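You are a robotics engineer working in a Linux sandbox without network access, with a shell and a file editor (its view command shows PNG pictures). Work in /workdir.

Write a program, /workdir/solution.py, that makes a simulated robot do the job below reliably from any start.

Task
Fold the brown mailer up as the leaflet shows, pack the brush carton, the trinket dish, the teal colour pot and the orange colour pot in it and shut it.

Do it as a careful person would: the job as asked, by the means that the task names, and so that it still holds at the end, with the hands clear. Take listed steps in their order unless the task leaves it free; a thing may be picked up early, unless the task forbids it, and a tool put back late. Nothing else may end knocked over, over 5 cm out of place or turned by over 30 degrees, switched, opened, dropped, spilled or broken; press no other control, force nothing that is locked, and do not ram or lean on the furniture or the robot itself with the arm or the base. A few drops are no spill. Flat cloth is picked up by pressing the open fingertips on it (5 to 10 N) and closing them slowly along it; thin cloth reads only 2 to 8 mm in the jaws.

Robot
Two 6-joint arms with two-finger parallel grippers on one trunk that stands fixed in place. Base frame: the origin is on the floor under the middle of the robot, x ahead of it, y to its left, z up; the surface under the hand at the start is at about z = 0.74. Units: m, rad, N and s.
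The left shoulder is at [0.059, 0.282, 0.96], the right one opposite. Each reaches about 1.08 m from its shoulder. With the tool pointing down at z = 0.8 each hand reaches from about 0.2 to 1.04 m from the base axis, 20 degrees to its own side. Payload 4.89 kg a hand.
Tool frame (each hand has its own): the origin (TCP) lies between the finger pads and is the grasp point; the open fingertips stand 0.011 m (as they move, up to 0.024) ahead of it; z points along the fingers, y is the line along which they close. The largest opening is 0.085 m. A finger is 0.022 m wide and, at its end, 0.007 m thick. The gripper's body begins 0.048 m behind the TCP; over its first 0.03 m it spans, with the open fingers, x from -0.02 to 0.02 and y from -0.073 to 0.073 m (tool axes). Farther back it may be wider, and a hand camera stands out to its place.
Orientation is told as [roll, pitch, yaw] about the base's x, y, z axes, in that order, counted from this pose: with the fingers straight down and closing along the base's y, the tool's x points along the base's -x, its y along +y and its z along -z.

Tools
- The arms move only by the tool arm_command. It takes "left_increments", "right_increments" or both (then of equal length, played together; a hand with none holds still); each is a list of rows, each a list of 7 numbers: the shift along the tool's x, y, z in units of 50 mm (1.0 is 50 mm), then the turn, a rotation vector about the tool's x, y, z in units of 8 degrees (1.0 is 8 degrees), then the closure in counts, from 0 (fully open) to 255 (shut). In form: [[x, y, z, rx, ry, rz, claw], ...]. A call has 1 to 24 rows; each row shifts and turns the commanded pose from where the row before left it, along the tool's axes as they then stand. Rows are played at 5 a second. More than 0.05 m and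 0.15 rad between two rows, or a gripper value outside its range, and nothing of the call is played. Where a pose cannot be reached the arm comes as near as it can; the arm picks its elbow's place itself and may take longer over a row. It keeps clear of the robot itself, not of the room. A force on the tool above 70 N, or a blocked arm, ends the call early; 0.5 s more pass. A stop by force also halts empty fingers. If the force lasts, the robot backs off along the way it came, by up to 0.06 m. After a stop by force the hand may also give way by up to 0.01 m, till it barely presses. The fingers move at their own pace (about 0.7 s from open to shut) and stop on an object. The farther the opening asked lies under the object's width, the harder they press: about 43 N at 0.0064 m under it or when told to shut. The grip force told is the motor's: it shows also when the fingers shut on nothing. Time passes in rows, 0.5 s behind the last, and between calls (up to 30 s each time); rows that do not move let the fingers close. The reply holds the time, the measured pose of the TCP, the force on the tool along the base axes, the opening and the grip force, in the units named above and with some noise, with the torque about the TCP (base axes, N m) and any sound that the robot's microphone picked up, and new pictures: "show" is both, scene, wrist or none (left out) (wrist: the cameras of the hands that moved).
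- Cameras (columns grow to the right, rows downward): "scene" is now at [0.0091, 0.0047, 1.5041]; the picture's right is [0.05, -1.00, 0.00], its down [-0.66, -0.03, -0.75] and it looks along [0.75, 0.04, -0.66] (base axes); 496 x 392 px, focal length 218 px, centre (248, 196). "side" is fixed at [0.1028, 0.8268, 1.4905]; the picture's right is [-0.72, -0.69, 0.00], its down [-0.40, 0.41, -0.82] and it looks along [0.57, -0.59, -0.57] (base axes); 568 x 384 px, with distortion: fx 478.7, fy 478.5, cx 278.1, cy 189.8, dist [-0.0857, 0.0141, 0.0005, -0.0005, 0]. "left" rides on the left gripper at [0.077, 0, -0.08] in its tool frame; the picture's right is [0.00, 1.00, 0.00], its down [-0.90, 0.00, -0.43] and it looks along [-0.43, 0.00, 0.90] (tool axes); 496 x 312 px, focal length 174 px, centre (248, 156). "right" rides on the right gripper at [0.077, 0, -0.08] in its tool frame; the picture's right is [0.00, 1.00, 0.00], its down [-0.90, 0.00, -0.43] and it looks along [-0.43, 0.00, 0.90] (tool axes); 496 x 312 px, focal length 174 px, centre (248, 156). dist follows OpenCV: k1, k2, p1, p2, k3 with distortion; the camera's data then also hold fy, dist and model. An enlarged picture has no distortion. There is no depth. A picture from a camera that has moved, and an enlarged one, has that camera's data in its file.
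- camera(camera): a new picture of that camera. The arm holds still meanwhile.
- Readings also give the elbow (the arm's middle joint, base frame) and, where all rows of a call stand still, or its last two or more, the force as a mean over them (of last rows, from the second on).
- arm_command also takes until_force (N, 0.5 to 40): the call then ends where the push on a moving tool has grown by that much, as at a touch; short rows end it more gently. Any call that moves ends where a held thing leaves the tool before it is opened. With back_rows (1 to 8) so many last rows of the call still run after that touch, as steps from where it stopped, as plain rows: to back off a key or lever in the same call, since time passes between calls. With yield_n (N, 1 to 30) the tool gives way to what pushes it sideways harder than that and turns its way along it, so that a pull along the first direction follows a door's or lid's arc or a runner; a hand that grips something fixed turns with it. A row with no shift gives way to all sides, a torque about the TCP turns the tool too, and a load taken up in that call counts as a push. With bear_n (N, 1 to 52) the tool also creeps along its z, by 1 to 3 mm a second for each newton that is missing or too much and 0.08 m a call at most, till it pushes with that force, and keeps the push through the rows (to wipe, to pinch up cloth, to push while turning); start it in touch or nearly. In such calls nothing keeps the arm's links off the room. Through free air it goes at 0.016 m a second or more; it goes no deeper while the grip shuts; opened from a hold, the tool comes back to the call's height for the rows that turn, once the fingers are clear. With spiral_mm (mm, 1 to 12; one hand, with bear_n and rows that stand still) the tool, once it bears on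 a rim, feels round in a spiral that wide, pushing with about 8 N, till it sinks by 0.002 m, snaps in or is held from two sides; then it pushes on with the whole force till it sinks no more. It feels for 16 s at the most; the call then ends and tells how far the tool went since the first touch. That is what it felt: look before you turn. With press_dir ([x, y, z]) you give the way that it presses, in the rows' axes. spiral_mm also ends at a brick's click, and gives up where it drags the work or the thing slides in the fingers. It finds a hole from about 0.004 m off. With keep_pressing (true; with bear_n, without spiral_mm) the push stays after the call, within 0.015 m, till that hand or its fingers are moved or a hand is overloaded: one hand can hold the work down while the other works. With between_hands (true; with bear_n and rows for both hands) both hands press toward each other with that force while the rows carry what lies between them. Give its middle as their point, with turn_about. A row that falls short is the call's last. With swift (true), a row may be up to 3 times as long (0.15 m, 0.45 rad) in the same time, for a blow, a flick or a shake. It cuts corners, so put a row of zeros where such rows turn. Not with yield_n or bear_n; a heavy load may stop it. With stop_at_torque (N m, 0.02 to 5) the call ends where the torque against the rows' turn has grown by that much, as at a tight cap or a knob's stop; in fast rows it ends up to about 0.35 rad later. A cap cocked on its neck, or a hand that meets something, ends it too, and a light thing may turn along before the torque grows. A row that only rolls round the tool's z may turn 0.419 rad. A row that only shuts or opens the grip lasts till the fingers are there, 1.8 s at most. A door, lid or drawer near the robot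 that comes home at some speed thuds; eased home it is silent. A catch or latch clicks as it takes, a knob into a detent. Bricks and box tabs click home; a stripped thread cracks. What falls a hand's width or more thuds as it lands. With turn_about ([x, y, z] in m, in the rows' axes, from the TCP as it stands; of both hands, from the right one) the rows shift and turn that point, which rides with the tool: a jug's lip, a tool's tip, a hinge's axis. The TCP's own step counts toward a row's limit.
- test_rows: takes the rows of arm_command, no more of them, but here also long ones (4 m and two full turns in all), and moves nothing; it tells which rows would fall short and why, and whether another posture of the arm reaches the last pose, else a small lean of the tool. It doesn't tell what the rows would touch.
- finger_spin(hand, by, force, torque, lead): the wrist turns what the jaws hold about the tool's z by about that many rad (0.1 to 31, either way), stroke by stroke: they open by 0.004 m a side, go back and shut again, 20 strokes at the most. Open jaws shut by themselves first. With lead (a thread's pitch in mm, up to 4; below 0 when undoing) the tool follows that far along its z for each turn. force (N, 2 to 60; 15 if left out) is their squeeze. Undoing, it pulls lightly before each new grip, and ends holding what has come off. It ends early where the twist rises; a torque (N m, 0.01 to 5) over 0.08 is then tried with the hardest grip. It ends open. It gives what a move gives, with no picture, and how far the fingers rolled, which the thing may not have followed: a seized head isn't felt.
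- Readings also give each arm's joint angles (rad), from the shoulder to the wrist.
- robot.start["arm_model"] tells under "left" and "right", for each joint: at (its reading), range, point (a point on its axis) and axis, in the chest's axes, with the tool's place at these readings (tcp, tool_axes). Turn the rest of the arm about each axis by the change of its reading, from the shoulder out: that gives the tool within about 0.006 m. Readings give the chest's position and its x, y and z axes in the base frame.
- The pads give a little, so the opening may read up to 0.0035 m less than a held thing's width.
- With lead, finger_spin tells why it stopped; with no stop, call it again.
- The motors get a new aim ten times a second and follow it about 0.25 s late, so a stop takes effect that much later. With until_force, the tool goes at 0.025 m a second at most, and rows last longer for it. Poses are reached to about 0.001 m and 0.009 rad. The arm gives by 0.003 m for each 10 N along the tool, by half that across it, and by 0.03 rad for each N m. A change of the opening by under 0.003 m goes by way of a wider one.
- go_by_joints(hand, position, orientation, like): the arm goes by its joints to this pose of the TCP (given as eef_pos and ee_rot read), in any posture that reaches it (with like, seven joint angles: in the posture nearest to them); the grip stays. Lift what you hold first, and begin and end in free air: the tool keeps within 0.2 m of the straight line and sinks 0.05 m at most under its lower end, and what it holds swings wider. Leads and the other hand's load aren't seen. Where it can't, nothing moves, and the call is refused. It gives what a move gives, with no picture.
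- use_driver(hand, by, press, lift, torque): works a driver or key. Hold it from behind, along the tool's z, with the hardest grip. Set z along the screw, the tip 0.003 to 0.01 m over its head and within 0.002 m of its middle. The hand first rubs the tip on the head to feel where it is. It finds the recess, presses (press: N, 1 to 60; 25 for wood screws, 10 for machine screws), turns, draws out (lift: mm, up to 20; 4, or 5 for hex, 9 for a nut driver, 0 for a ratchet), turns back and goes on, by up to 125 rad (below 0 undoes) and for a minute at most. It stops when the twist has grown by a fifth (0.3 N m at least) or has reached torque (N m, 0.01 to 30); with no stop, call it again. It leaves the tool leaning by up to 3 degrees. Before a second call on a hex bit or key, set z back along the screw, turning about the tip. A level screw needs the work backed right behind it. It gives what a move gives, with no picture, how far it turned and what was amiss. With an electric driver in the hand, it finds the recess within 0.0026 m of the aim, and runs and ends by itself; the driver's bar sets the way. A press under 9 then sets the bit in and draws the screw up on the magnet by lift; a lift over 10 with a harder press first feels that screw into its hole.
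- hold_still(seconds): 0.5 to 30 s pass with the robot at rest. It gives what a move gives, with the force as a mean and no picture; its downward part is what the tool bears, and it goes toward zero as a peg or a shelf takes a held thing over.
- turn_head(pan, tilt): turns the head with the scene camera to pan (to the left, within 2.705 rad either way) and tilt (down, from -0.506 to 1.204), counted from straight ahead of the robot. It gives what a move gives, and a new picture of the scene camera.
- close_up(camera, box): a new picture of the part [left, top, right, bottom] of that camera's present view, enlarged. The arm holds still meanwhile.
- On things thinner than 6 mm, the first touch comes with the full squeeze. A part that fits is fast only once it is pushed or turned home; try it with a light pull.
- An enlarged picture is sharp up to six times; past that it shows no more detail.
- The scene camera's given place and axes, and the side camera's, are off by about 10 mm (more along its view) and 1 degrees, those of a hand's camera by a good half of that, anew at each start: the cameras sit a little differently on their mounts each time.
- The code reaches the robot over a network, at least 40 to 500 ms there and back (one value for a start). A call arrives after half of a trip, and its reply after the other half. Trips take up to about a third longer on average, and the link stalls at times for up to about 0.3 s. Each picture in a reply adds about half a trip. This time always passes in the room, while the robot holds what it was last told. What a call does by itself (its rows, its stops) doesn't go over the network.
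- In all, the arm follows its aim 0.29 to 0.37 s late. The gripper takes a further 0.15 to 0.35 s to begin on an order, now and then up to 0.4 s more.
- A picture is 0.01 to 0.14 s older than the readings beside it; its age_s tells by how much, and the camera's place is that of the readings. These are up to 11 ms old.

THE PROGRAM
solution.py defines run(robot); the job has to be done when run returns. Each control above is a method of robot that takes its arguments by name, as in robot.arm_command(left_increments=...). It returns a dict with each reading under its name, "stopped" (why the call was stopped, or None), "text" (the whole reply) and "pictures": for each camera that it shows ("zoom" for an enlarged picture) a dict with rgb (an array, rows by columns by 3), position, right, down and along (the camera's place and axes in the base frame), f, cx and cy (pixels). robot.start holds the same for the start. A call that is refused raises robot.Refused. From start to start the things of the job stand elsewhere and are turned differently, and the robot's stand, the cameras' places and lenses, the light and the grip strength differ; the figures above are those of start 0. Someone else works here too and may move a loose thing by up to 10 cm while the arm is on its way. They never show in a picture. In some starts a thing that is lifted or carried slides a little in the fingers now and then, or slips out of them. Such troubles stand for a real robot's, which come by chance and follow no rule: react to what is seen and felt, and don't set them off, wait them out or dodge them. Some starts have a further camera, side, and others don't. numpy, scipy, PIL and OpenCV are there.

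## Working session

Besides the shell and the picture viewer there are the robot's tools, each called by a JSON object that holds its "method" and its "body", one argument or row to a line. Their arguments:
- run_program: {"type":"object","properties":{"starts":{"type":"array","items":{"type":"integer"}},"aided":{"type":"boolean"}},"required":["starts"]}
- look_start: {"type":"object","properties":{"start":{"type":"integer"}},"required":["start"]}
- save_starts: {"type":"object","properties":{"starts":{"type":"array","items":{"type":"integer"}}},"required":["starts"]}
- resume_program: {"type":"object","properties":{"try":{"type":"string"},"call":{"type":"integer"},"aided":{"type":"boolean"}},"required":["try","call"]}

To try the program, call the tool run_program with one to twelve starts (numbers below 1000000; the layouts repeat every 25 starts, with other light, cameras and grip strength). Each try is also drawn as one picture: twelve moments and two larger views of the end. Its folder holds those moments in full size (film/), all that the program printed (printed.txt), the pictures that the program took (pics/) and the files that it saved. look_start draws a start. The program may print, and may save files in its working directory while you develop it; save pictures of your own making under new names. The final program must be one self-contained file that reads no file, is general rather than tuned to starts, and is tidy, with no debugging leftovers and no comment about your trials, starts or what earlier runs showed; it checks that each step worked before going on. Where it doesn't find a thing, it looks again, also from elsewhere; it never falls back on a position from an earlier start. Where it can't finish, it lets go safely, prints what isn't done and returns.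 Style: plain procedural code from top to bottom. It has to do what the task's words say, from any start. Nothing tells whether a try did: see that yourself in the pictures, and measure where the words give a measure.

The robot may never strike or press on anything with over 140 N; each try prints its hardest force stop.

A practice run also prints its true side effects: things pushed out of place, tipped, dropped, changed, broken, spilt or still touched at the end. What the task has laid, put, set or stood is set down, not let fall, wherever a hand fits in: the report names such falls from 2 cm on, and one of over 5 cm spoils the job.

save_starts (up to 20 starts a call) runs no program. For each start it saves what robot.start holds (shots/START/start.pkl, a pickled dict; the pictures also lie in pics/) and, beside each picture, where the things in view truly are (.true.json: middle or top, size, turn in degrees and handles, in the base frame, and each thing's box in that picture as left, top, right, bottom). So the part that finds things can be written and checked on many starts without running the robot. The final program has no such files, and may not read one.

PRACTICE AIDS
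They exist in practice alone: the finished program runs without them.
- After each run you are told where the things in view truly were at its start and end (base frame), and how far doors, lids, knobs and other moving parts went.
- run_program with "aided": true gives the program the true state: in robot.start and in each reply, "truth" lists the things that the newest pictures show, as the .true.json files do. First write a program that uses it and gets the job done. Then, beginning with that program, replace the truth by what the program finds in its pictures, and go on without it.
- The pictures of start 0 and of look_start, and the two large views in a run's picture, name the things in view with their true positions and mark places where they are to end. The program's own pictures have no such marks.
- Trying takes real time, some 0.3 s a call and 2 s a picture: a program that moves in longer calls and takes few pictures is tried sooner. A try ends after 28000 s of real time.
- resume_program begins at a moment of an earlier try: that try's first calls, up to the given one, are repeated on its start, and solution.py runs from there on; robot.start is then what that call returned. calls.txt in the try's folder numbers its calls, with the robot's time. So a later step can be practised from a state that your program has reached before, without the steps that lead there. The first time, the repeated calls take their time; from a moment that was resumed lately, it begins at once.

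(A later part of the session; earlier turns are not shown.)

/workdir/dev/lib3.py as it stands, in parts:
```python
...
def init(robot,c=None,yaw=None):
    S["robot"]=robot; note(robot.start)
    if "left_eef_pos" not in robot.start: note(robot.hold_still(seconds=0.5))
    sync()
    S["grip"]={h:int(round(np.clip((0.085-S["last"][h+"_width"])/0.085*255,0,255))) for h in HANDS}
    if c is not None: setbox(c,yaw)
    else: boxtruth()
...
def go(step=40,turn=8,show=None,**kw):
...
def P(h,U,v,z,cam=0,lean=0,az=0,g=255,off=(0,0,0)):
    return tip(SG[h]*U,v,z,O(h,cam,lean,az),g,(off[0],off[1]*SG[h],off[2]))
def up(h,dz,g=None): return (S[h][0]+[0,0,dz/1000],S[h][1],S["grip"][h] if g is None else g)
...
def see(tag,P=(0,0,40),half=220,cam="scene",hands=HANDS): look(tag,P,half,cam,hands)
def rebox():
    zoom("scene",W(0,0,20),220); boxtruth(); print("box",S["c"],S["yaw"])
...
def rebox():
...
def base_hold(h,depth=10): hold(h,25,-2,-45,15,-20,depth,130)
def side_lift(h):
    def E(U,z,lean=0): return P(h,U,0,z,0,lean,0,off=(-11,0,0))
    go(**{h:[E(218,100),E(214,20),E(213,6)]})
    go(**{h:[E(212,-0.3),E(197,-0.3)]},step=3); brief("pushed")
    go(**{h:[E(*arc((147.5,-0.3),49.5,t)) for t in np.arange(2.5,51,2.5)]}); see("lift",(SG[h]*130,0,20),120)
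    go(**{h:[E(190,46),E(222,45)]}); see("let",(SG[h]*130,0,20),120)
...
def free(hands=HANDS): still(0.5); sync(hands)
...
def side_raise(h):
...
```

```bash
cd /workdir; wc -l dev/*; cat dev/lib3.py
```

```text
   71 dev/geo.py
   35 dev/kin.py
   53 dev/lib0.py
   98 dev/lib1.py
  112 dev/lib2.py
  237 dev/lib3.py
   14 dev/mont.py
   18 dev/reach.py
    7 dev/util.py
  645 total
import numpy as np, cv2, pickle
from scipy.spatial.transform import Rotation as Rot
np.set_printoptions(precision=1, suppress=True, linewidth=200)
R0 = np.diag([-1.0, 1.0, -1.0])
S = {}
HANDS=("left","right")
def rpy(r=0,p=0,y=0):
    return Rot.from_euler("xyz",[r,p,y],degrees=True).as_matrix()@R0
def measured(r,h):
    return (np.array(r[h+"_eef_pos"]),Rot.from_euler("xyz",r[h+"_ee_rot"]).as_matrix()@R0)
def note(r):
    if "left_eef_pos" in r: S["last"]=r
    if "truth" in r: S["truth"]=r["truth"]
    return r
def sync(hands=HANDS):
    for h in hands:
        p,R=measured(S["last"],h); f=R.T@np.array(S["last"][h+"_wrist_force"])
        if np.linalg.norm(f)>2.5: p=p-R@(f*[0.00015,0.00015,0.0003])
        S[h]=(p,R)
def init(robot,c=None,yaw=None):
    S["robot"]=robot; note(robot.start)
    if "left_eef_pos" not in robot.start: note(robot.hold_still(seconds=0.5))
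    sync()
    S["grip"]={h:int(round(np.clip((0.085-S["last"][h+"_width"])/0.085*255,0,255))) for h in HANDS}
    if c is not None: setbox(c,yaw)
    else: boxtruth()
def setbox(c,yaw):
    S["c"]=np.array([c[0],c[1],0.74]); S["yaw"]=yaw; S["B"]=Rot.from_euler("z",yaw,degrees=True).as_matrix()
def boxtruth():
    t=[t for t in S["truth"] if t["name"]=="brown mailer"][0]; setbox(t["centre"],t["yaw"])
def W(u,v,z): return S["c"]+S["B"]@np.array([u,v,z])/1000
def toB(p): return (np.array(p)-S["c"])@S["B"]*1000
def tiplen(g): return float(np.interp(g,[0,64,128,192,255],[10.8,17.5,21.5,23.5,23.9]))
def ori(spin=0,lean=0,toward=0):
    """spin: turn of the hand about the vertical from 'camera at the front'; lean: the wrist leans toward the box direction 'toward' (deg, 0=+u, 90=+v)"""
    a=np.radians(toward); ax=S["B"]@np.array([-np.sin(a),np.cos(a),0])
    return Rot.from_rotvec(ax*np.radians(lean)).as_matrix()@rpy(0,0,S["yaw"]+90+spin)
def tip(u,v,z,R,g=255,off=(0,0,0)):
    """pose with the fingertip point (plus tool offset in mm) at the box point"""
    return (W(u,v,z)-R@(np.array(off,float)+[0,0,tiplen(g)])/1000,R,g)
def rows_for(start,poses):
    p,R=start; rows=[]
    for q,Q,g in poses:
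        rows.append([*(R.T@(q-p)/0.05),*(Rot.from_matrix(R.T@Q).as_rotvec()/np.radians(8)),float(g)])
        p,R=q,Q
    return [[float(x) for x in r] for r in rows]
def interp(a,b,n):
    rv=Rot.from_matrix(a[1].T@b[1]).as_rotvec()
    return [(a[0]+(b[0]-a[0])*k/n,a[1]@Rot.from_rotvec(rv*k/n).as_matrix(),b[2]) for k in range(1,n+1)]
def go(step=40,turn=8,show=None,**kw):
    ways={h:kw.pop(h) for h in HANDS if h in kw}
    ways={h:(w if isinstance(w,list) else [w]) for h,w in ways.items()}
    m=max(len(w) for w in ways.values()); P={h:[] for h in ways}; cur={h:S[h] for h in ways}
    for k in range(m):
        n=1; goal={h:w[min(k,len(w)-1)] for h,w in ways.items()}
        for h,g in goal.items():
            n=max(n,np.linalg.norm(g[0]-cur[h][0])*1000/step,np.degrees(Rot.from_matrix(cur[h][1].T@g[1]).magnitude())/turn)
        n=int(np.ceil(n-1e-6))
        for h,g in goal.items():
            P[h]+=interp(cur[h],g,n); cur[h]=g
    n=len(next(iter(P.values())))
    for i in range(0,n,24):
        a={h+"_increments":rows_for(S[h],P[h][i:i+24]) for h in P}
        if show and i+24>=n: a["show"]=show
        r=note(S["robot"].arm_command(**a,**kw))
        for h in P:
            e=P[h][i:i+24][-1]; S[h]=e[:2]; S["grip"][h]=e[2]
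        odd=[l for l in r["text"].split("\n") if any(w in l for w in ("reach","clear","short","sound","heard","click","thud","block","crack"))]
        if odd: print("  !!",odd)
        if r["stopped"] or any("short" in l or "reach" in l for l in odd):
            if "until_force" not in kw: print("  stopped",r["stopped"])
            note(S["robot"].hold_still(seconds=0.5)); sync(P); break
    return r
def zoom(cam,P,half):
    if cam not in S.setdefault("cams",{}) or cam in HANDS: S["cams"][cam]=S["robot"].camera(camera=cam)["pictures"][cam]
    c=S["cams"][cam]
    d=np.array(P)-c["position"]; z=d@c["along"]
    u=c["cx"]+c["f"]*(d@c["right"])/z; v=c["cy"]+c["f"]*(d@c["down"])/z
    H,Wd=c["rgb"].shape[:2]; w=half/1000*c["f"]/z; h=w*H/Wd
    return note(S["robot"].close_up(camera=cam,box=[int(max(0,u-w)),int(max(0,v-h)),int(min(Wd,u+w)),int(min(H,v+h))]))
SHORT={"front wall":"F","back wall":"B","lid":"Lid","tuck flap":"Tk"}
for s in ("left","right"):
    for k,v in {"front ear":"fe","back ear":"be","outer wall":"ow","wall top":"wt","inner wall":"iw","lid wing":"wg"}.items(): SHORT[s+" "+k]=s[0].upper()+v
def ang():
    return {SHORT[t["name"].replace("brown mailer ","")]:t["now"] for t in S.get("truth",[]) if "moves" in t and "mailer" in t["name"]}
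def brief(tag="",hands=HANDS):
    r=S["last"]; s=f"{tag} t{r['time_s']}"
    for h in hands:
        p,R=measured(r,h); s+=f" {h[0].upper()}{toB(p+R[:,2]*tiplen(S['grip'][h])/1000)} f{np.array(r.get(h+'_mean force',r[h+'_wrist_force']))@S['B']}"
    s+=" "+" ".join(f"{k}={v:.0f}" for k,v in sorted(ang().items()) if abs(v)>0.5)
    for t in S.get("truth",[]):
        if t["name"]=="brown mailer":
            d=toB(t["centre"])
            if abs(d[0])+abs(d[1])>1.9 or abs(t["yaw"]-S["yaw"])>0.9 or t["tilt"]: s+=f" box{d} {t['yaw']-S['yaw']:.0f} tilt{t['tilt']}"
    print(s)
def look(tag,P=(0,0,30),half=170,cam="scene",hands=HANDS):
    zoom(cam,W(*P),half); brief(tag,hands)
def still(t=0.5): return note(S["robot"].hold_still(seconds=t))
SG={"left":1,"right":-1}
OTHER={"left":"right","right":"left"}
def O(h,cam=0,lean=0,az=0):
    """hand orientation in the hand's mirrored box frame: azimuth 0 outward, 90 toward the lid, -90 toward the front wall"""
    s=SG[h]; d=lambda a: S["B"]@np.array([s*np.cos(np.radians(a)),np.sin(np.radians(a)),0])
    x=d(cam); z=np.array([0,0,-1.0]); R=np.stack([x,np.cross(z,x),z],1)
    return Rot.from_rotvec(np.cross([0,0,1.0],d(az))*np.radians(lean)).as_matrix()@R
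def P(h,U,v,z,cam=0,lean=0,az=0,g=255,off=(0,0,0)):
    return tip(SG[h]*U,v,z,O(h,cam,lean,az),g,(off[0],off[1]*SG[h],off[2]))
def up(h,dz,g=None): return (S[h][0]+[0,0,dz/1000],S[h][1],S["grip"][h] if g is None else g)
def arc(c,r,a): a=np.radians(a); return c[0]+r*np.cos(a),c[1]+r*np.sin(a)
def see(tag,P=(0,0,40),half=220,cam="scene",hands=HANDS): look(tag,P,half,cam,hands)
def rebox():
    zoom("scene",W(0,0,20),220); boxtruth(); print("box",S["c"],S["yaw"])
PIV={"front wall":(0,-56),"back wall":(0,56),"left outer wall":(-90.8,0),"right outer wall":(90.8,0)}
def setbox(c,yaw):
    S["c"]=np.array([c[0],c[1],0.74]); S["yaw"]=yaw; S["B"]=Rot.from_euler("z",yaw,degrees=True).as_matrix()
    s=1 if np.sin(np.radians(yaw))>0 else -1; SG["left"],SG["right"]=s,-s
def rebox():
    zoom("scene",W(0,0,20),220); T={t["name"]:t for t in S["truth"]}
    m=T["brown mailer"]; A=[(0,0)]; Bp=[m["centre"][:2]]
    for k,p in PIV.items():
        if "brown mailer "+k in T: A.append(p); Bp.append(T["brown mailer "+k]["pivot"][:2])
    A=np.array(A)/1000; Bp=np.array(Bp); a=A-A.mean(0); b=Bp-Bp.mean(0); y0=np.radians(m["yaw"])
    z=((b[:,0]+1j*b[:,1])*(a[:,0]-1j*a[:,1])).sum()+0.004*np.exp(1j*y0); y=np.angle(z)
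    c=Bp.mean(0)-np.array([[np.cos(y),-np.sin(y)],[np.sin(y),np.cos(y)]])@A.mean(0)
    setbox(c,np.degrees(y)); print("box",np.round(c*1000,1),round(np.degrees(y),1))
def hold(h,U,v,cam,lean,az,depth=11,high=110):
    go(**{h:[P(h,U,v,high,cam,lean,az),P(h,U,v,18,cam,lean,az)]})
    go(**{h:P(h,U,v,4-depth-3,cam,lean,az)},step=6)
def front_wall(h):
    o=OTHER[h]
    go(**{o:P(o,15,25,110,0,25,20),h:P(h,24,-135,110,-90)})
    hold(o,15,25,0,25,20)
    def E(v,z,U=24,lean=0): return P(h,U,v,z,-90,lean,0,off=(-11,0,0))
    def A(t,r,U=24,lean=0): v,z=arc((-56,0.2),r,180-t); return E(v,z,U,lean)
    go(**{h:[E(-120,30),E(-117,6)]})
    go(**{h:[E(-116,0.2),E(-105,0.2)]},step=3); brief("pushed")
    go(**{h:[A(t,49) for t in np.arange(2.5,46,2.5)]}); see("45")
    go(**{h:[A(t,np.interp(t,[45,90],[49,42]),np.interp(t,[60,120],[24,50]),0) for t in np.arange(50,151,5)]}); still(4); see("150")
    go(**{h:[A(t,42,50) for t in np.arange(140,70,-10)]+[E(-85,80,50)]}); see("rel")
    go(**{o:[up(o,20),P(o,250,0,200,0,10,0)]})
def front_wall(h):
    o=OTHER[h]
    go(**{o:P(o,15,25,110,0,25,20),h:P(h,24,-135,110,-90)})
    hold(o,15,25,0,25,20)
    def E(v,z,U=24,lean=0): return P(h,U,v,z,-90,lean,-90,off=(-11,0,0))
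    def A(t,r,U=24,lean=0): v,z=arc((-56,-0.3),r,180-t); return E(v,z,U,lean)
    go(**{h:[E(-120,30),E(-117,6)]})
    go(**{h:[E(-116,-0.3),E(-105,-0.3)]},step=3); brief("pushed")
    go(**{h:[A(t,49) for t in np.arange(2.5,46,2.5)]}); see("45")
    go(**{h:[E(-105,42),E(-125,35),E(-120,10,24,20)]}); see("let")
    go(**{h:[E(-108,9,24,20)]+[A(t,np.interp(t,[15,50],[50,42]),np.interp(t,[40,110],[24,50]),np.interp(t,[40,80],[20,0])) for t in np.arange(15,151,7.5)]}); still(3); see("150")
    go(**{h:[A(t,42,50) for t in np.arange(140,70,-15)]+[E(-85,80,50)]}); see("rel")
    go(**{o:[up(o,20),P(o,250,0,200,0,10,0)]})
def lidpush(h,t):
    k=[20,90,105,120,135,145,160]
    r,l,U=(np.interp(t,k,a) for a in ([172,170,160,120,72,46,42],[65,60,50,35,20,10,5],[65,65,62,55,45,35,30]))
    v,z=arc((56,0),r,t); n=np.array([np.sin(np.radians(t)),-np.cos(np.radians(t))]); d=1+11*abs(n[0])+7*abs(n[1])*np.sin(np.radians(l))
    return P(h,U,v+n[0]*d,z+n[1]*d,-90,l,0)
def back_wall(h):
    """h pinches the front wall at U=50"""
    o=OTHER[h]
    def T(a,g=255):
        v,z=arc((56,0),114,180-a); l=30*a/63; r=np.radians(l)
        return P(h,50,v+12*np.sin(r),z+12*np.cos(r),0,l,90,g)
    go(**{o:P(o,60,82,100,0,25,0)}); hold(o,60,82,0,25,0,7,60)
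    go(**{h:[T(a) for a in np.arange(7,64,7)]}); still(1); see("swung",(0,50,40))
    go(**{h:[T(a) for a in np.arange(56,27,-7)]}); go(**{o:[up(o,30),P(o,150,60,90,0,25,0)]})
    go(**{h:[T(a) for a in (21,14,7,0)],o:P(o,130,-12,60,0,35,0)})
    hold(o,130,-12,0,35,0,7,40)
    go(**{h:T(0,170)}); go(**{h:[P(h,50,-58,90,0,0,0,170),P(h,200,60,130,-90,10,0),P(h,160,225,90,-90,50,0),P(h,110,225,42,-90,65,0)]}); see("ready",(0,100,40))
    go(**{h:P(h,65,222,42,-90,65,0)},step=20); see("under",(0,100,40))
    go(**{h:[lidpush(h,t) for t in np.arange(20,91,7)]}); see("90",(0,60,80))
    go(**{h:[lidpush(h,t) for t in np.arange(96,160,4.5)]}); still(8); see("150",(0,0,60))
    go(**{h:[lidpush(h,t) for t in np.arange(150,69,-10)]+[P(h,200,150,170,-90,40,0)]}); see("rel",(0,60,80))
def earpush(h,s,t,extra=0,r=33,z=12):
    """s=-1 front ear, +1 back ear"""
    a=np.radians(t); e=np.array([np.cos(a),-s*np.sin(a)]); n=np.array([np.sin(a),s*np.cos(a)])
    az=s*np.interp(t,[-35,0,45,90,165],[55,30,10,-5,-25] if s<0 else [48,25,3,-10,-25]); l=np.interp(t,[60,110],[40,40] if s<0 else [48,40])
    R=S["B"].T@O(h,-90,l,az); m=np.array([n[0]*SG[h],n[1],0]); d=1+11*abs(m@R[:,0])+7*abs(m@R[:,1])+extra
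    U,v=np.array([88.3,s*57])+r*e+d*n
    return P(h,U,v,z,-90,l,az)
def ear(h,s,top=168):
    a=earpush(h,s,-30,10); hi=(a[0]-a[1][:,2]*0.06,a[1],255); hi2=(hi[0]+[0,0,0.07],a[1],255)
    go(**{h:[hi2,hi,a]})
    go(**{h:[earpush(h,s,t) for t in np.linspace(-30,top,21)]}); still(1); see(f"ear{s}",(SG[h]*90,0,30),120)
    b=earpush(h,s,75,5)
    go(**{h:[earpush(h,s,t) for t in np.linspace(top,85,6)]+[b,(b[0]-b[1][:,2]*0.06,b[1],255)]}); see("rel",(SG[h]*90,0,30),120)
def gcount(w): return int(round(np.interp(w,[0,85],[228,0])))
def base_hold(h,depth=10): hold(h,25,-2,-45,15,-20,depth,130)
def side_lift(h):
    def E(U,z,lean=0): return P(h,U,0,z,0,lean,0,off=(-11,0,0))
    go(**{h:[E(218,100),E(214,20),E(213,6)]})
    go(**{h:[E(212,-0.3),E(197,-0.3)]},step=3); brief("pushed")
    go(**{h:[E(*arc((147.5,-0.3),49.5,t)) for t in np.arange(2.5,51,2.5)]}); see("lift",(SG[h]*130,0,20),120)
    go(**{h:[E(190,46),E(222,45)]}); see("let",(SG[h]*130,0,20),120)
def side_roll(h):
    c=(SG[h]*110,0,40)
    def F(U,z,lean,w,inner=False):
        return P(h,U,0,z,-90,lean,0,255 if w==0 else gcount(w),off=(0,-(w/2+(0 if inner else 7))*YS[h],0))
    YS={h:np.sign(O(h,-90)[:,1]@S["B"][:,0])}
    go(**{h:[F(215,45,20,0),F(212,9,30,0),F(193,9,30,0)]})
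    go(**{h:[F(*arc((90.8,1),np.interp(t,[10,40],[101,95]),t),30,np.interp(t,[40,80],[0,36])) for t in np.arange(10,91,8)]}); see("up",c,120)
    go(**{h:[F(*arc((90,58),38,t),25,36) for t in np.arange(100,161,10)]}); see("160",c,120)
    go(**{h:[F(60,57,20,36,True)]}); see("flat",c,120)
    go(**{h:[F(59,45,15,35,True),F(61,33,10,33,True)]},step=6); see("down",c,120)
    go(**{h:[F(67,22,5,26,True),F(75,15,0,18,True)]},step=4); see("down2",c,120)
    go(**{h:[P(h,88.5,0,12,-90,0,0,gcount(12))]},step=2); see("near",c,120)
    go(**{h:[P(h,88.5,0,12,-90,0,0,255)]}); print("width",S["last"][h+"_width"]); see("pinch",c,120)
    go(**{h:[P(h,88.5,0,12,-90,0,0,gcount(25))]}); go(**{h:up(h,90)}); see("off",c,120)

def free(hands=HANDS): still(0.5); sync(hands)
def refront(h,top=159):
    def A(t,r=42): return P(h,40,*arc((-56,-0.3),r,180-t),-90,0,0,off=(-11,0,0))
    go(**{h:[P(h,40,-110,130,-90),P(h,40,-100,45,-90),A(70)]})
    go(**{h:[A(t) for t in np.linspace(77,top,12)]}); still(8); see("front",(0,0,30),150)
    go(**{h:[A(t) for t in np.arange(150,70,-15)]+[P(h,40,-100,90,-90)]}); see("rel",(0,0,30),150)
def gcount(w): return int(round(255*(1-w/85)))
def side_raise(h):
    c=(SG[h]*110,0,40)
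    def E(U,z,lean,v=-10): return P(h,U,v,z,0,lean,0,off=(-11,0,0))
    def C(U,z,lean): return P(h,U,-10,z,0,lean,0)
    go(**{h:[E(218,40,15),E(212,13,25),E(197,13,25)]})
    go(**{h:[E(*arc((90.8,1),np.interp(t,[10,40],[103,95]),t),np.interp(t,[10,60],[25,35])) for t in np.arange(10,91,8)]})
    go(**{h:[E(*arc((90,60),r,t),l) for t,r,l in ((105,33,35),(120,30,35),(135,26,35),(148,20,32))]}); see("over",c,120)
    go(**{h:[C(88,62,30)]},step=3); see("ridge",c,120)
    for z,l in ((58,30),(54,25),(51,15),(49,5),(46,0)):
        go(**{h:[C(88-(58-z)*np.tan(np.radians(l))*0.6,z,l)]},step=2,turn=4); see("press",c,120)
    go(**{h:[C(88,66,10),C(120,85,20),C(170,90,20)]},step=15); see("free",c,120)
def side_close(h):
    c=(SG[h]*90,0,40); ys=np.sign(O(h,-90)[:,1]@S["B"][:,0])
    def F(U,z,lean,w,v=0): return P(h,U,v,z,-90,lean,0,gcount(w),off=(0,w/2*ys,0))
    go(**{h:[F(185,70,30,38),F(170,42,35,38)]})
    go(**{h:[F(92.5,45,35,38)]},step=10); see("in",c,120)
    go(**{h:[F(92.5,38,25,36),F(92.5,28,12,32),F(92.3,20,0,24)]},step=4,turn=4); see("down",c,120)
    for w in (16,10,6,2):
        go(**{h:[F(min(92.3,88.5+w/2),14,0,w)]},step=3); print(S["last"][h+"_width"]); see("close",c,120)
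    go(**{h:F(105,16,0,33)}); see("open",c,120); go(**{h:F(105,25,0,70)}); go(**{h:up(h,80)}); see("off",c,120)
```

```bash
cd /workdir; cat dev/geo.py; cat dev/mont.py; cat dev/reach.py; tail -40 solution.py; ls runs; cat runs/026_start0/calls.txt | tail -30
```

```text
"""offline clearance model: gripper point cloud against the mailer's panels (box frame, mm)"""
import numpy as np, cv2
from scipy.spatial.transform import Rotation as Rot
exec(open('/workdir/dev/lib3.py').read())
setbox((0.70,0.0),-90)
def boxpts(x0,x1,y0,y1,z0,z1,d=4):
    g=[np.linspace(a,b,max(2,int(abs(b-a)/d)+1)) for a,b in ((x0,x1),(y0,y1),(z0,z1))]
    X=np.stack(np.meshgrid(*g,indexing='ij'),-1)
    m=np.ones(X.shape[:3],bool); m[1:-1,1:-1,1:-1]=False; return X[m]
def bar(a,b,r,hx):
    return np.vstack([[[x,p[0]+r*np.cos(t),p[1]+r*np.sin(t)] for x in np.linspace(-hx,hx,5) for t in np.arange(8)*np.pi/4] for p in np.linspace(a,b,14)])
def cyl(r,z0,z1): return np.array([[r*np.cos(t),r*np.sin(t),z] for z in np.arange(z0,z1,8) for t in np.arange(28)*np.pi/14])
_c={}
def cloud(g):
    if g in _c: return _c[g]
    w=max(0,85*(1-g/228))/2; tipz=tiplen(g); parts={}
    ph=np.arcsin(np.clip((w-4.7)/57.15,-1,1)); drv=np.radians(46)*(1-w/42.5)
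    pad=[];link=[]
    for s in (1,-1):
        pad.append(boxpts(-11,11,s*w,s*(w+7),tipz-25,tipz,3))
        j=(w+8,tipz-45); k=(w+25,tipz-42); d=(30.6+32*np.cos(drv-0.19),-83.5+32*np.sin(drv-0.19))
        f=lambda p:np.array([s*p[0],p[1]])
        link+=[bar(f((w+5,tipz-26)),f(k),4.5,12),bar(f(k),f(d),5,13.5),bar(f(d),f((30.6,-83.5)),6,12),bar(f(j),f((13.2,-77.5)),5.5,19.5)]
    parts={"pad":np.vstack(pad),"link":np.vstack(link),"palm":boxpts(-20,20,-36,36,-78,-48,6),"body":cyl(37.5,-150,-78),"wrist":cyl(46,-290,-150),"cam":boxpts(45,95,-15,15,-112,-74,6)}
    _c[g]=parts; return parts
def arcpts(c,r,a0,a1): return [(c[0]+r*np.cos(a),c[1]+r*np.sin(a)) for a in np.radians(np.linspace(a0,a1,6))]
def panels(A):
    """A: angles by short name; returns name -> (outline, R, t)"""
    def hinge(par,p,ax,a):
        R,t=par; Q=Rot.from_rotvec(np.array(ax,float)*np.radians(a)).as_matrix(); p=np.array([*p,1.0]); return R@Q,t+R@(p-Q@p)
    I=(np.eye(3),np.zeros(3)); g=lambda k:A.get(k,A.get(k[1:],0) if len(k)==3 and k[0] in "LR" and k!="Lid" else 0)
    rect=lambda u0,u1,v0,v1:[(u0,v0),(u1,v0),(u1,v1),(u0,v1)]
    F=hinge(I,(0,-56),(-1,0,0),g("F")); B=hinge(I,(0,56),(1,0,0),g("B")); L=hinge(B,(0,110.4),(1,0,0),g("Lid")); T=hinge(L,(0,219.8),(1,0,0),g("Tk"))
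    out={"base":(rect(-90.8,90.8,-56,56),*I),"F":(rect(-88.3,88.3,-109.8,-56),*F),"B":(rect(-88.3,88.3,56,110.4),*B),"Lid":(rect(-82.2,82.2,110.4,219.8),*L),
      "Tk":([(-78,219.8),(78,219.8)]+arcpts((60,249),18,0,90)+arcpts((-60,249),18,90,180),*T)}
    ear=np.array([(88.3,57.3),(136,57.3),(140.8,62),(140.8,92.5),(116,106.3),(88.3,108.3)]); wing=np.array(arcpts((82.5,158),46,-90,0)+[(128.5,198.5),(82.5,214.5)])
    for n,s in (("R",1),("L",-1)):
        m=lambda o,t=1:np.array(o)*[s,t]; ax=(0,-s,0)
        out[n+"fe"]=(m(ear,-1),*hinge(F,(s*88.3,0),ax,g(n+"fe"))); out[n+"be"]=(m(ear),*hinge(B,(s*88.3,0),ax,g(n+"be")))
        out[n+"wg"]=(m(wing),*hinge(L,(s*82.2,0),ax,g(n+"wg")))
        ow=hinge(I,(s*90.8,0),ax,g(n+"ow")); wt=hinge(ow,(s*144.9,0),ax,g(n+"wt")); iw=hinge(wt,(s*149.4,0),ax,g(n+"iw"))
        out[n+"ow"]=(m(rect(90.8,149.4,-56.8,56.8)),*ow); out[n+"iw"]=(m([(149.4,-53.8),(202.5,-50.2),(202.5,50.2),(149.4,53.8)]),*iw)
    return out
def pdist(X,o):
    o=np.array(o,float); a=o[None]; b=np.roll(o,-1,0)[None]; p=X[:,None,:2]; e=b-a
    t=np.clip(((p-a)*e).sum(-1)/np.maximum((e*e).sum(-1),1e-9),0,1); d=np.linalg.norm(p-a-t[...,None]*e,axis=-1).min(1)
    cr=e[...,0]*(p-a)[...,1]-e[...,1]*(p-a)[...,0]; ins=(cr>=-1e-6).all(1)|(cr<=1e-6).all(1)
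    return np.hypot(np.where(ins,0,d),X[:,2]-1)-1
def hand(pose):
    p,R,g=pose; return {k:toB(p+X@R.T/1000) for k,X in cloud(g).items()}
def clear(pose,A,lim=8,other=None):
    H=hand(pose); out=[]
    for n,(o,R,t) in panels(A).items():
        ds={k:pdist((X-t)@R,o).min() for k,X in H.items()}
        out+=[f"{n}/{k}:{d:.0f}" for k,d in ds.items() if d<lim]
    out+=[f"table/{k}:{X[:,2].min():.0f}" for k,X in H.items() if X[:,2].min()<(25 if k!="pad" else 0)]
    if other is not None:
        from scipy.spatial import cKDTree
        d=cKDTree(np.vstack(list(hand(other).values()))).query(np.vstack(list(H.values())))[0].min()
        if d<30: out.append(f"hands:{d:.0f}")
    return " ".join(out)
def draw(poses,A,f='/workdir/view/g.png'):
    im=np.full((520,1500,3),255,np.uint8)
    for i,(a,b) in enumerate(((0,2),(1,2),(0,1))):
        px=lambda X:np.int32(np.stack([250+500*i+X[:,a]*1.1,(420 if b==2 else 300)-X[:,b]*1.1],1))
        for n,(o,R,t) in panels(A).items(): cv2.polylines(im,[px(np.c_[o,np.ones(len(o))]@R.T+t)],True,(0,90,180),1)
        for q in poses:
            for X in hand(q).values():
                for u,v in px(X):
                    if 0<=u<1500 and 0<=v<520: im[v,u]=0
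    cv2.imwrite(f,im)
import sys,glob,cv2,numpy as np,os
# usage: mont.py run cols scale pattern...
run=sorted(glob.glob(f'/workdir/runs/{sys.argv[1]}*'))[-1] if sys.argv[1]!='last' else sorted(glob.glob('/workdir/runs/*'))[-1]
cols=int(sys.argv[2]); sc=float(sys.argv[3]); fs=[]
for p in sys.argv[4:]: fs+=sorted(glob.glob(f'{run}/pics/{p}*.png') or glob.glob(f'{run}/{p}*.png'))
ims=[]
for f in fs:
    im=cv2.imread(f); im=cv2.resize(im,None,fx=sc,fy=sc,interpolation=cv2.INTER_AREA if sc<1 else cv2.INTER_CUBIC)
    cv2.putText(im,os.path.basename(f)[:-4],(3,14),0,0.5,(0,0,255),1); ims.append(im)
H=max(i.shape[0] for i in ims); W=max(i.shape[1] for i in ims)
ims=[cv2.copyMakeBorder(i,0,H-i.shape[0],0,W-i.shape[1],0) for i in ims]
while len(ims)%cols: ims.append(ims[0]*0)
cv2.imwrite('/workdir/view/m.png',np.vstack([np.hstack(ims[i:i+cols]) for i in range(0,len(ims),cols)]))
print(run,len(fs))
from kin import *
import sys
R0=np.diag([-1.,1,-1])
def O(cam,lean,az,s=1):
    d=lambda a: np.array([np.sin(np.radians(a)),s*np.cos(np.radians(a)),0])
    x=d(cam); z=np.array([0,0,-1.0]); R=np.stack([x,np.cross(z,x),z],1)
    return Rot.from_rotvec(np.cross([0,0,1.0],d(az))*np.radians(lean)).as_matrix()@R
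def lim(cam,lean,az,y,z):
    q=None;best=None;qb=np.zeros(6)
    for k in np.linspace(0,1,10): q,e=ik('left',np.array([0.6,y,z]),O(-90+k*((cam+90+180)%360-180),lean*k,az),q)
    for x in np.arange(0.6,1.2,0.01):
        q,e=ik('left',np.array([x,y,z]),O(cam,lean,az),q)
        if e<5e-4: best=round(x,2); qb=q
        elif best: break
    return best,np.round(np.degrees(qb))
if __name__=="__main__":
  for cam,lean,az,z in [(0,30,90,0.86),(0,40,90,0.86),(0,50,90,0.86),(180,55,0,0.82),(180,55,0,0.93),(0,30,0,0.76)]:
    print(cam,lean,az,z,[lim(cam,lean,az,y,z)[0] for y in (-0.05,0,0.05,0.1,0.15)])
    go(**{h:[F(215,45,20,0),F(212,9,30,0),F(193,9,30,0)]})
    go(**{h:[F(*arc((90.8,1),np.interp(t,[10,40],[101,95]),t),30,np.interp(t,[40,80],[0,36])) for t in np.arange(10,91,8)]}); see("up",c,120)
    go(**{h:[F(*arc((90,58),38,t),25,36) for t in np.arange(100,161,10)]}); see("160",c,120)
    go(**{h:[F(60,57,20,36,True)]}); see("flat",c,120)
    go(**{h:[F(59,45,15,35,True),F(61,33,10,33,True)]},step=6); see("down",c,120)
    go(**{h:[F(67,22,5,26,True),F(75,15,0,18,True)]},step=4); see("down2",c,120)
    go(**{h:[P(h,88.5,0,12,-90,0,0,gcount(12))]},step=2); see("near",c,120)
    go(**{h:[P(h,88.5,0,12,-90,0,0,255)]}); print("width",S["last"][h+"_width"]); see("pinch",c,120)
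    go(**{h:[P(h,88.5,0,12,-90,0,0,gcount(25))]}); go(**{h:up(h,90)}); see("off",c,120)

def free(hands=HANDS): still(0.5); sync(hands)
def refront(h,top=159):
    def A(t,r=42): return P(h,40,*arc((-56,-0.3),r,180-t),-90,0,0,off=(-11,0,0))
    go(**{h:[P(h,40,-110,130,-90),P(h,40,-100,45,-90),A(70)]})
    go(**{h:[A(t) for t in np.linspace(77,top,12)]}); still(8); see("front",(0,0,30),150)
    go(**{h:[A(t) for t in np.arange(150,70,-15)]+[P(h,40,-100,90,-90)]}); see("rel",(0,0,30),150)
def gcount(w): return int(round(255*(1-w/85)))
def side_raise(h):
    c=(SG[h]*110,0,40)
    def E(U,z,lean,v=-10): return P(h,U,v,z,0,lean,0,off=(-11,0,0))
    def C(U,z,lean): return P(h,U,-10,z,0,lean,0)
    go(**{h:[E(218,40,15),E(212,13,25),E(197,13,25)]})
    go(**{h:[E(*arc((90.8,1),np.interp(t,[10,40],[103,95]),t),np.interp(t,[10,60],[25,35])) for t in np.arange(10,91,8)]})
    go(**{h:[E(*arc((90,60),r,t),l) for t,r,l in ((105,33,35),(120,30,35),(135,26,35),(148,20,32))]}); see("over",c,120)
    go(**{h:[C(88,62,30)]},step=3); see("ridge",c,120)
    for z,l in ((58,30),(54,25),(51,15),(49,5),(46,0)):
        go(**{h:[C(88-(58-z)*np.tan(np.radians(l))*0.6,z,l)]},step=2,turn=4); see("press",c,120)
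    go(**{h:[C(88,66,10),C(120,85,20),C(170,90,20)]},step=15); see("free",c,120)
def side_close(h):
    c=(SG[h]*90,0,40); ys=np.sign(O(h,-90)[:,1]@S["B"][:,0])
    def F(U,z,lean,w,v=0): return P(h,U,v,z,-90,lean,0,gcount(w),off=(0,w/2*ys,0))
    go(**{h:[F(185,70,30,38),F(170,42,35,38)]})
    go(**{h:[F(92.5,45,35,38)]},step=10); see("in",c,120)
    go(**{h:[F(92.5,38,25,36),F(92.5,28,12,32),F(92.3,20,0,24)]},step=4,turn=4); see("down",c,120)
    for w in (16,10,6,2):
        go(**{h:[F(min(92.3,88.5+w/2),14,0,w)]},step=3); print(S["last"][h+"_width"]); see("close",c,120)
    go(**{h:F(105,16,0,33)}); see("open",c,120); go(**{h:F(105,25,0,70)}); go(**{h:up(h,80)}); see("off",c,120)
def run(robot):
    init(robot,(0.7025,0.000),-89.3); h="left"; c=(-90,0,40)
    side_close(h)
002_start0
003_start0
004_start0
005_start0
006_start0
007_start0
008_start0
009_start7
010_start7
011_start0
012_start0
013_start0
014_start0
015_start0
016_start0
017_start0
018_start0
019_start0
020_start0
021_start0
022_start0
023_start0
024_start0
025_start0
026_start0
101 202.0 s close_up
102 203.4 s arm_command
103 203.6 s close_up
104 205.1 s arm_command
105 205.2 s close_up
106 206.8 s arm_command
107 207.0 s close_up
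108 208.3 s arm_command
109 208.5 s close_up
110 211.3 s arm_command
111 214.8 s arm_command
112 217.2 s arm_command
113 217.4 s camera
114 217.6 s close_up
115 222.3 s arm_command
116 222.4 s close_up
117 224.9 s arm_command
118 226.1 s hold_still
119 226.3 s close_up
120 228.2 s arm_command
121 228.3 s close_up
122 230.0 s arm_command
123 230.2 s close_up
124 231.8 s arm_command
125 232.0 s close_up
126 234.5 s arm_command
127 234.7 s close_up
128 236.4 s arm_command
129 237.6 s arm_command
130 237.7 s close_up
```

```bash
cd /workdir; cat runs/026_start0/printed.txt; ls runs/026_start0 runs/026_start0/pics; python3 dev/mont.py 026 4 0.8 '*zoom'
```

```text
in t217.2 L[-76.6   0.7  56.3] f[-0.1  0.7 -0.6] R[24.6 -2.5  3.9] f[ 3.1 -1.6 21.2] B=84 F=86 Lbe=90 Lfe=95 Lid=1 Liw=23 Low=89 Lwg=1 Lwt=51 Rbe=92 Rfe=93
down t222.3 L[-80.9  -0.4  21.6] f[1.5 0.2 0.4] R[24.6 -2.4  3.9] f[ 1.8 -1.7 21.3] B=85 F=86 Lbe=89 Lfe=89 Lid=1 Liw=57 Low=89 Lwg=1 Lwt=96 Rbe=92 Rfe=93
  stopped stopped in row 3 (left hand): the held thing left the tool; the commanded pose is now the measured one
0.0169
close t226.1 L[-84.   -0.3  14.1] f[0.3 0.2 0.2] R[24.2 -2.6  4.7] f[-0.2  0.   2.1] B=86 F=86 Lbe=89 Lfe=89 Lid=1 Liw=74 Low=89 Lwg=1 Lwt=92 Rbe=92 Rfe=93
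0.009
close t228.2 L[-88.3   0.3  14.9] f[-1.7  0.   2. ] R[24.6 -2.9  4.7] f[ 1.3 -1.   1.8] B=86 F=86 Lbe=90 Lfe=90 Lid=1 Liw=103 Low=90 Lwg=1 Lwt=73 Rbe=92 Rfe=92
0.0062
close t230.0 L[-89.1   0.2  14.6] f[-0.4  0.4  3.1] R[24.5 -2.9  4.7] f[0.1 0.5 1.2] B=86 F=86 Lbe=90 Lfe=90 Lid=1 Liw=106 Low=90 Lwg=1 Lwt=74 Rbe=92 Rfe=92
0.0062
close t231.8 L[-89.1   0.1  14.5] f[-0.6 -1.7  4.1] R[24.3 -2.8  4.8] f[ 0.2 -0.   1.6] B=86 F=86 Lbe=90 Lfe=90 Lid=1 Liw=106 Low=90 Lwg=1 Lwt=74 Rbe=92 Rfe=92
open t234.5 L[-89.1   0.   16. ] f[ 0.4 -0.4 -0.4] R[24.4 -2.9  4.7] f[-0.  -0.6  2.2] B=86 F=86 Lbe=90 Lfe=90 Lid=1 Liw=101 Low=90 Lwg=1 Lwt=78 Rbe=92 Rfe=92
off t237.6 L[-71.3   1.2 104.5] f[ 0.3  0.1 -0.4] R[24.4 -2.9  4.7] f[ 0.5 -0.6  2. ] B=86 F=86 Lbe=90 Lfe=90 Lid=1 Liw=100 Low=90 Lwg=1 Lwt=79 Rbe=92 Rfe=92
runs/026_start0:
calls.txt
film
film.png
pics
printed.txt
solution.py

runs/026_start0/pics:
145_scene.json
145_scene.png
146_zoom.json
146_zoom.png
148_zoom.json
148_zoom.png
151_zoom.json
151_zoom.png
153_zoom.json
153_zoom.png
156_zoom.json
156_zoom.png
158_zoom.json
158_zoom.png
160_zoom.json
160_zoom.png
163_zoom.json
163_zoom.png
/workdir/runs/026_start0 8
```

View /workdir/view/m.png

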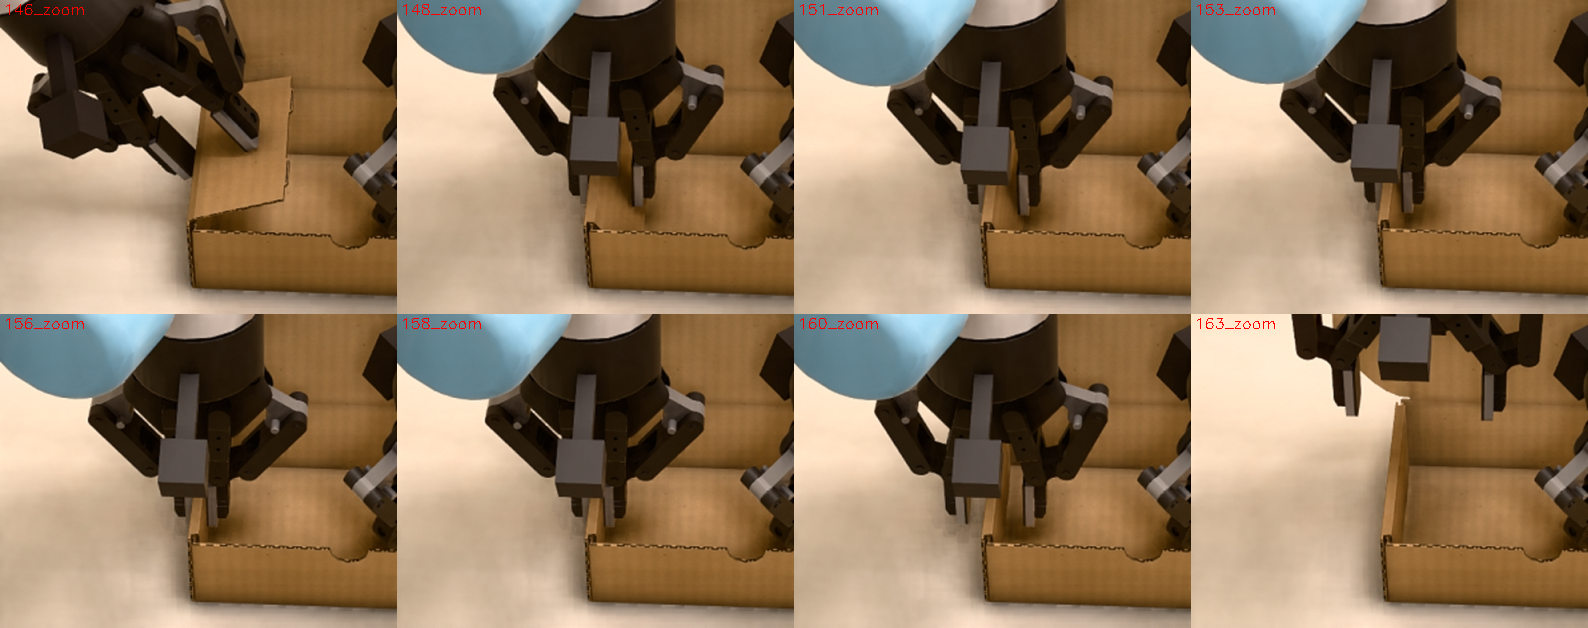

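```bash
cd /workdir; cat dev/lib3.py - > solution.py <<'EOF'
def run(robot):
    init(robot,(0.7025,0.000),-89.3); h="left"; c=(-90,0,40)
    print(robot.start["text"])
    go(left=[P(h,88.5,-10,90,0,0,0),P(h,88.5,-10,62,0,0,0)]); see("above",c,120)
    for z in (57,55,53,51,49):
        r=go(left=P(h,88.5,-10,z,0,0,0),step=2); see("press",c,120)
    print(r["text"])
    go(left=P(h,88.5,-10,130,0,0,0)); see("off",c,120)
    go(right=up("right",130)); free(); rebox()
    go(right=P("right",220,-20,150,-45,15,-20),left=P(h,25,-2,150,-45,15,-20))
    base_hold("left"); h="right"
    side_lift(h); side_raise(h)
EOF
```

```text
(no output)
```

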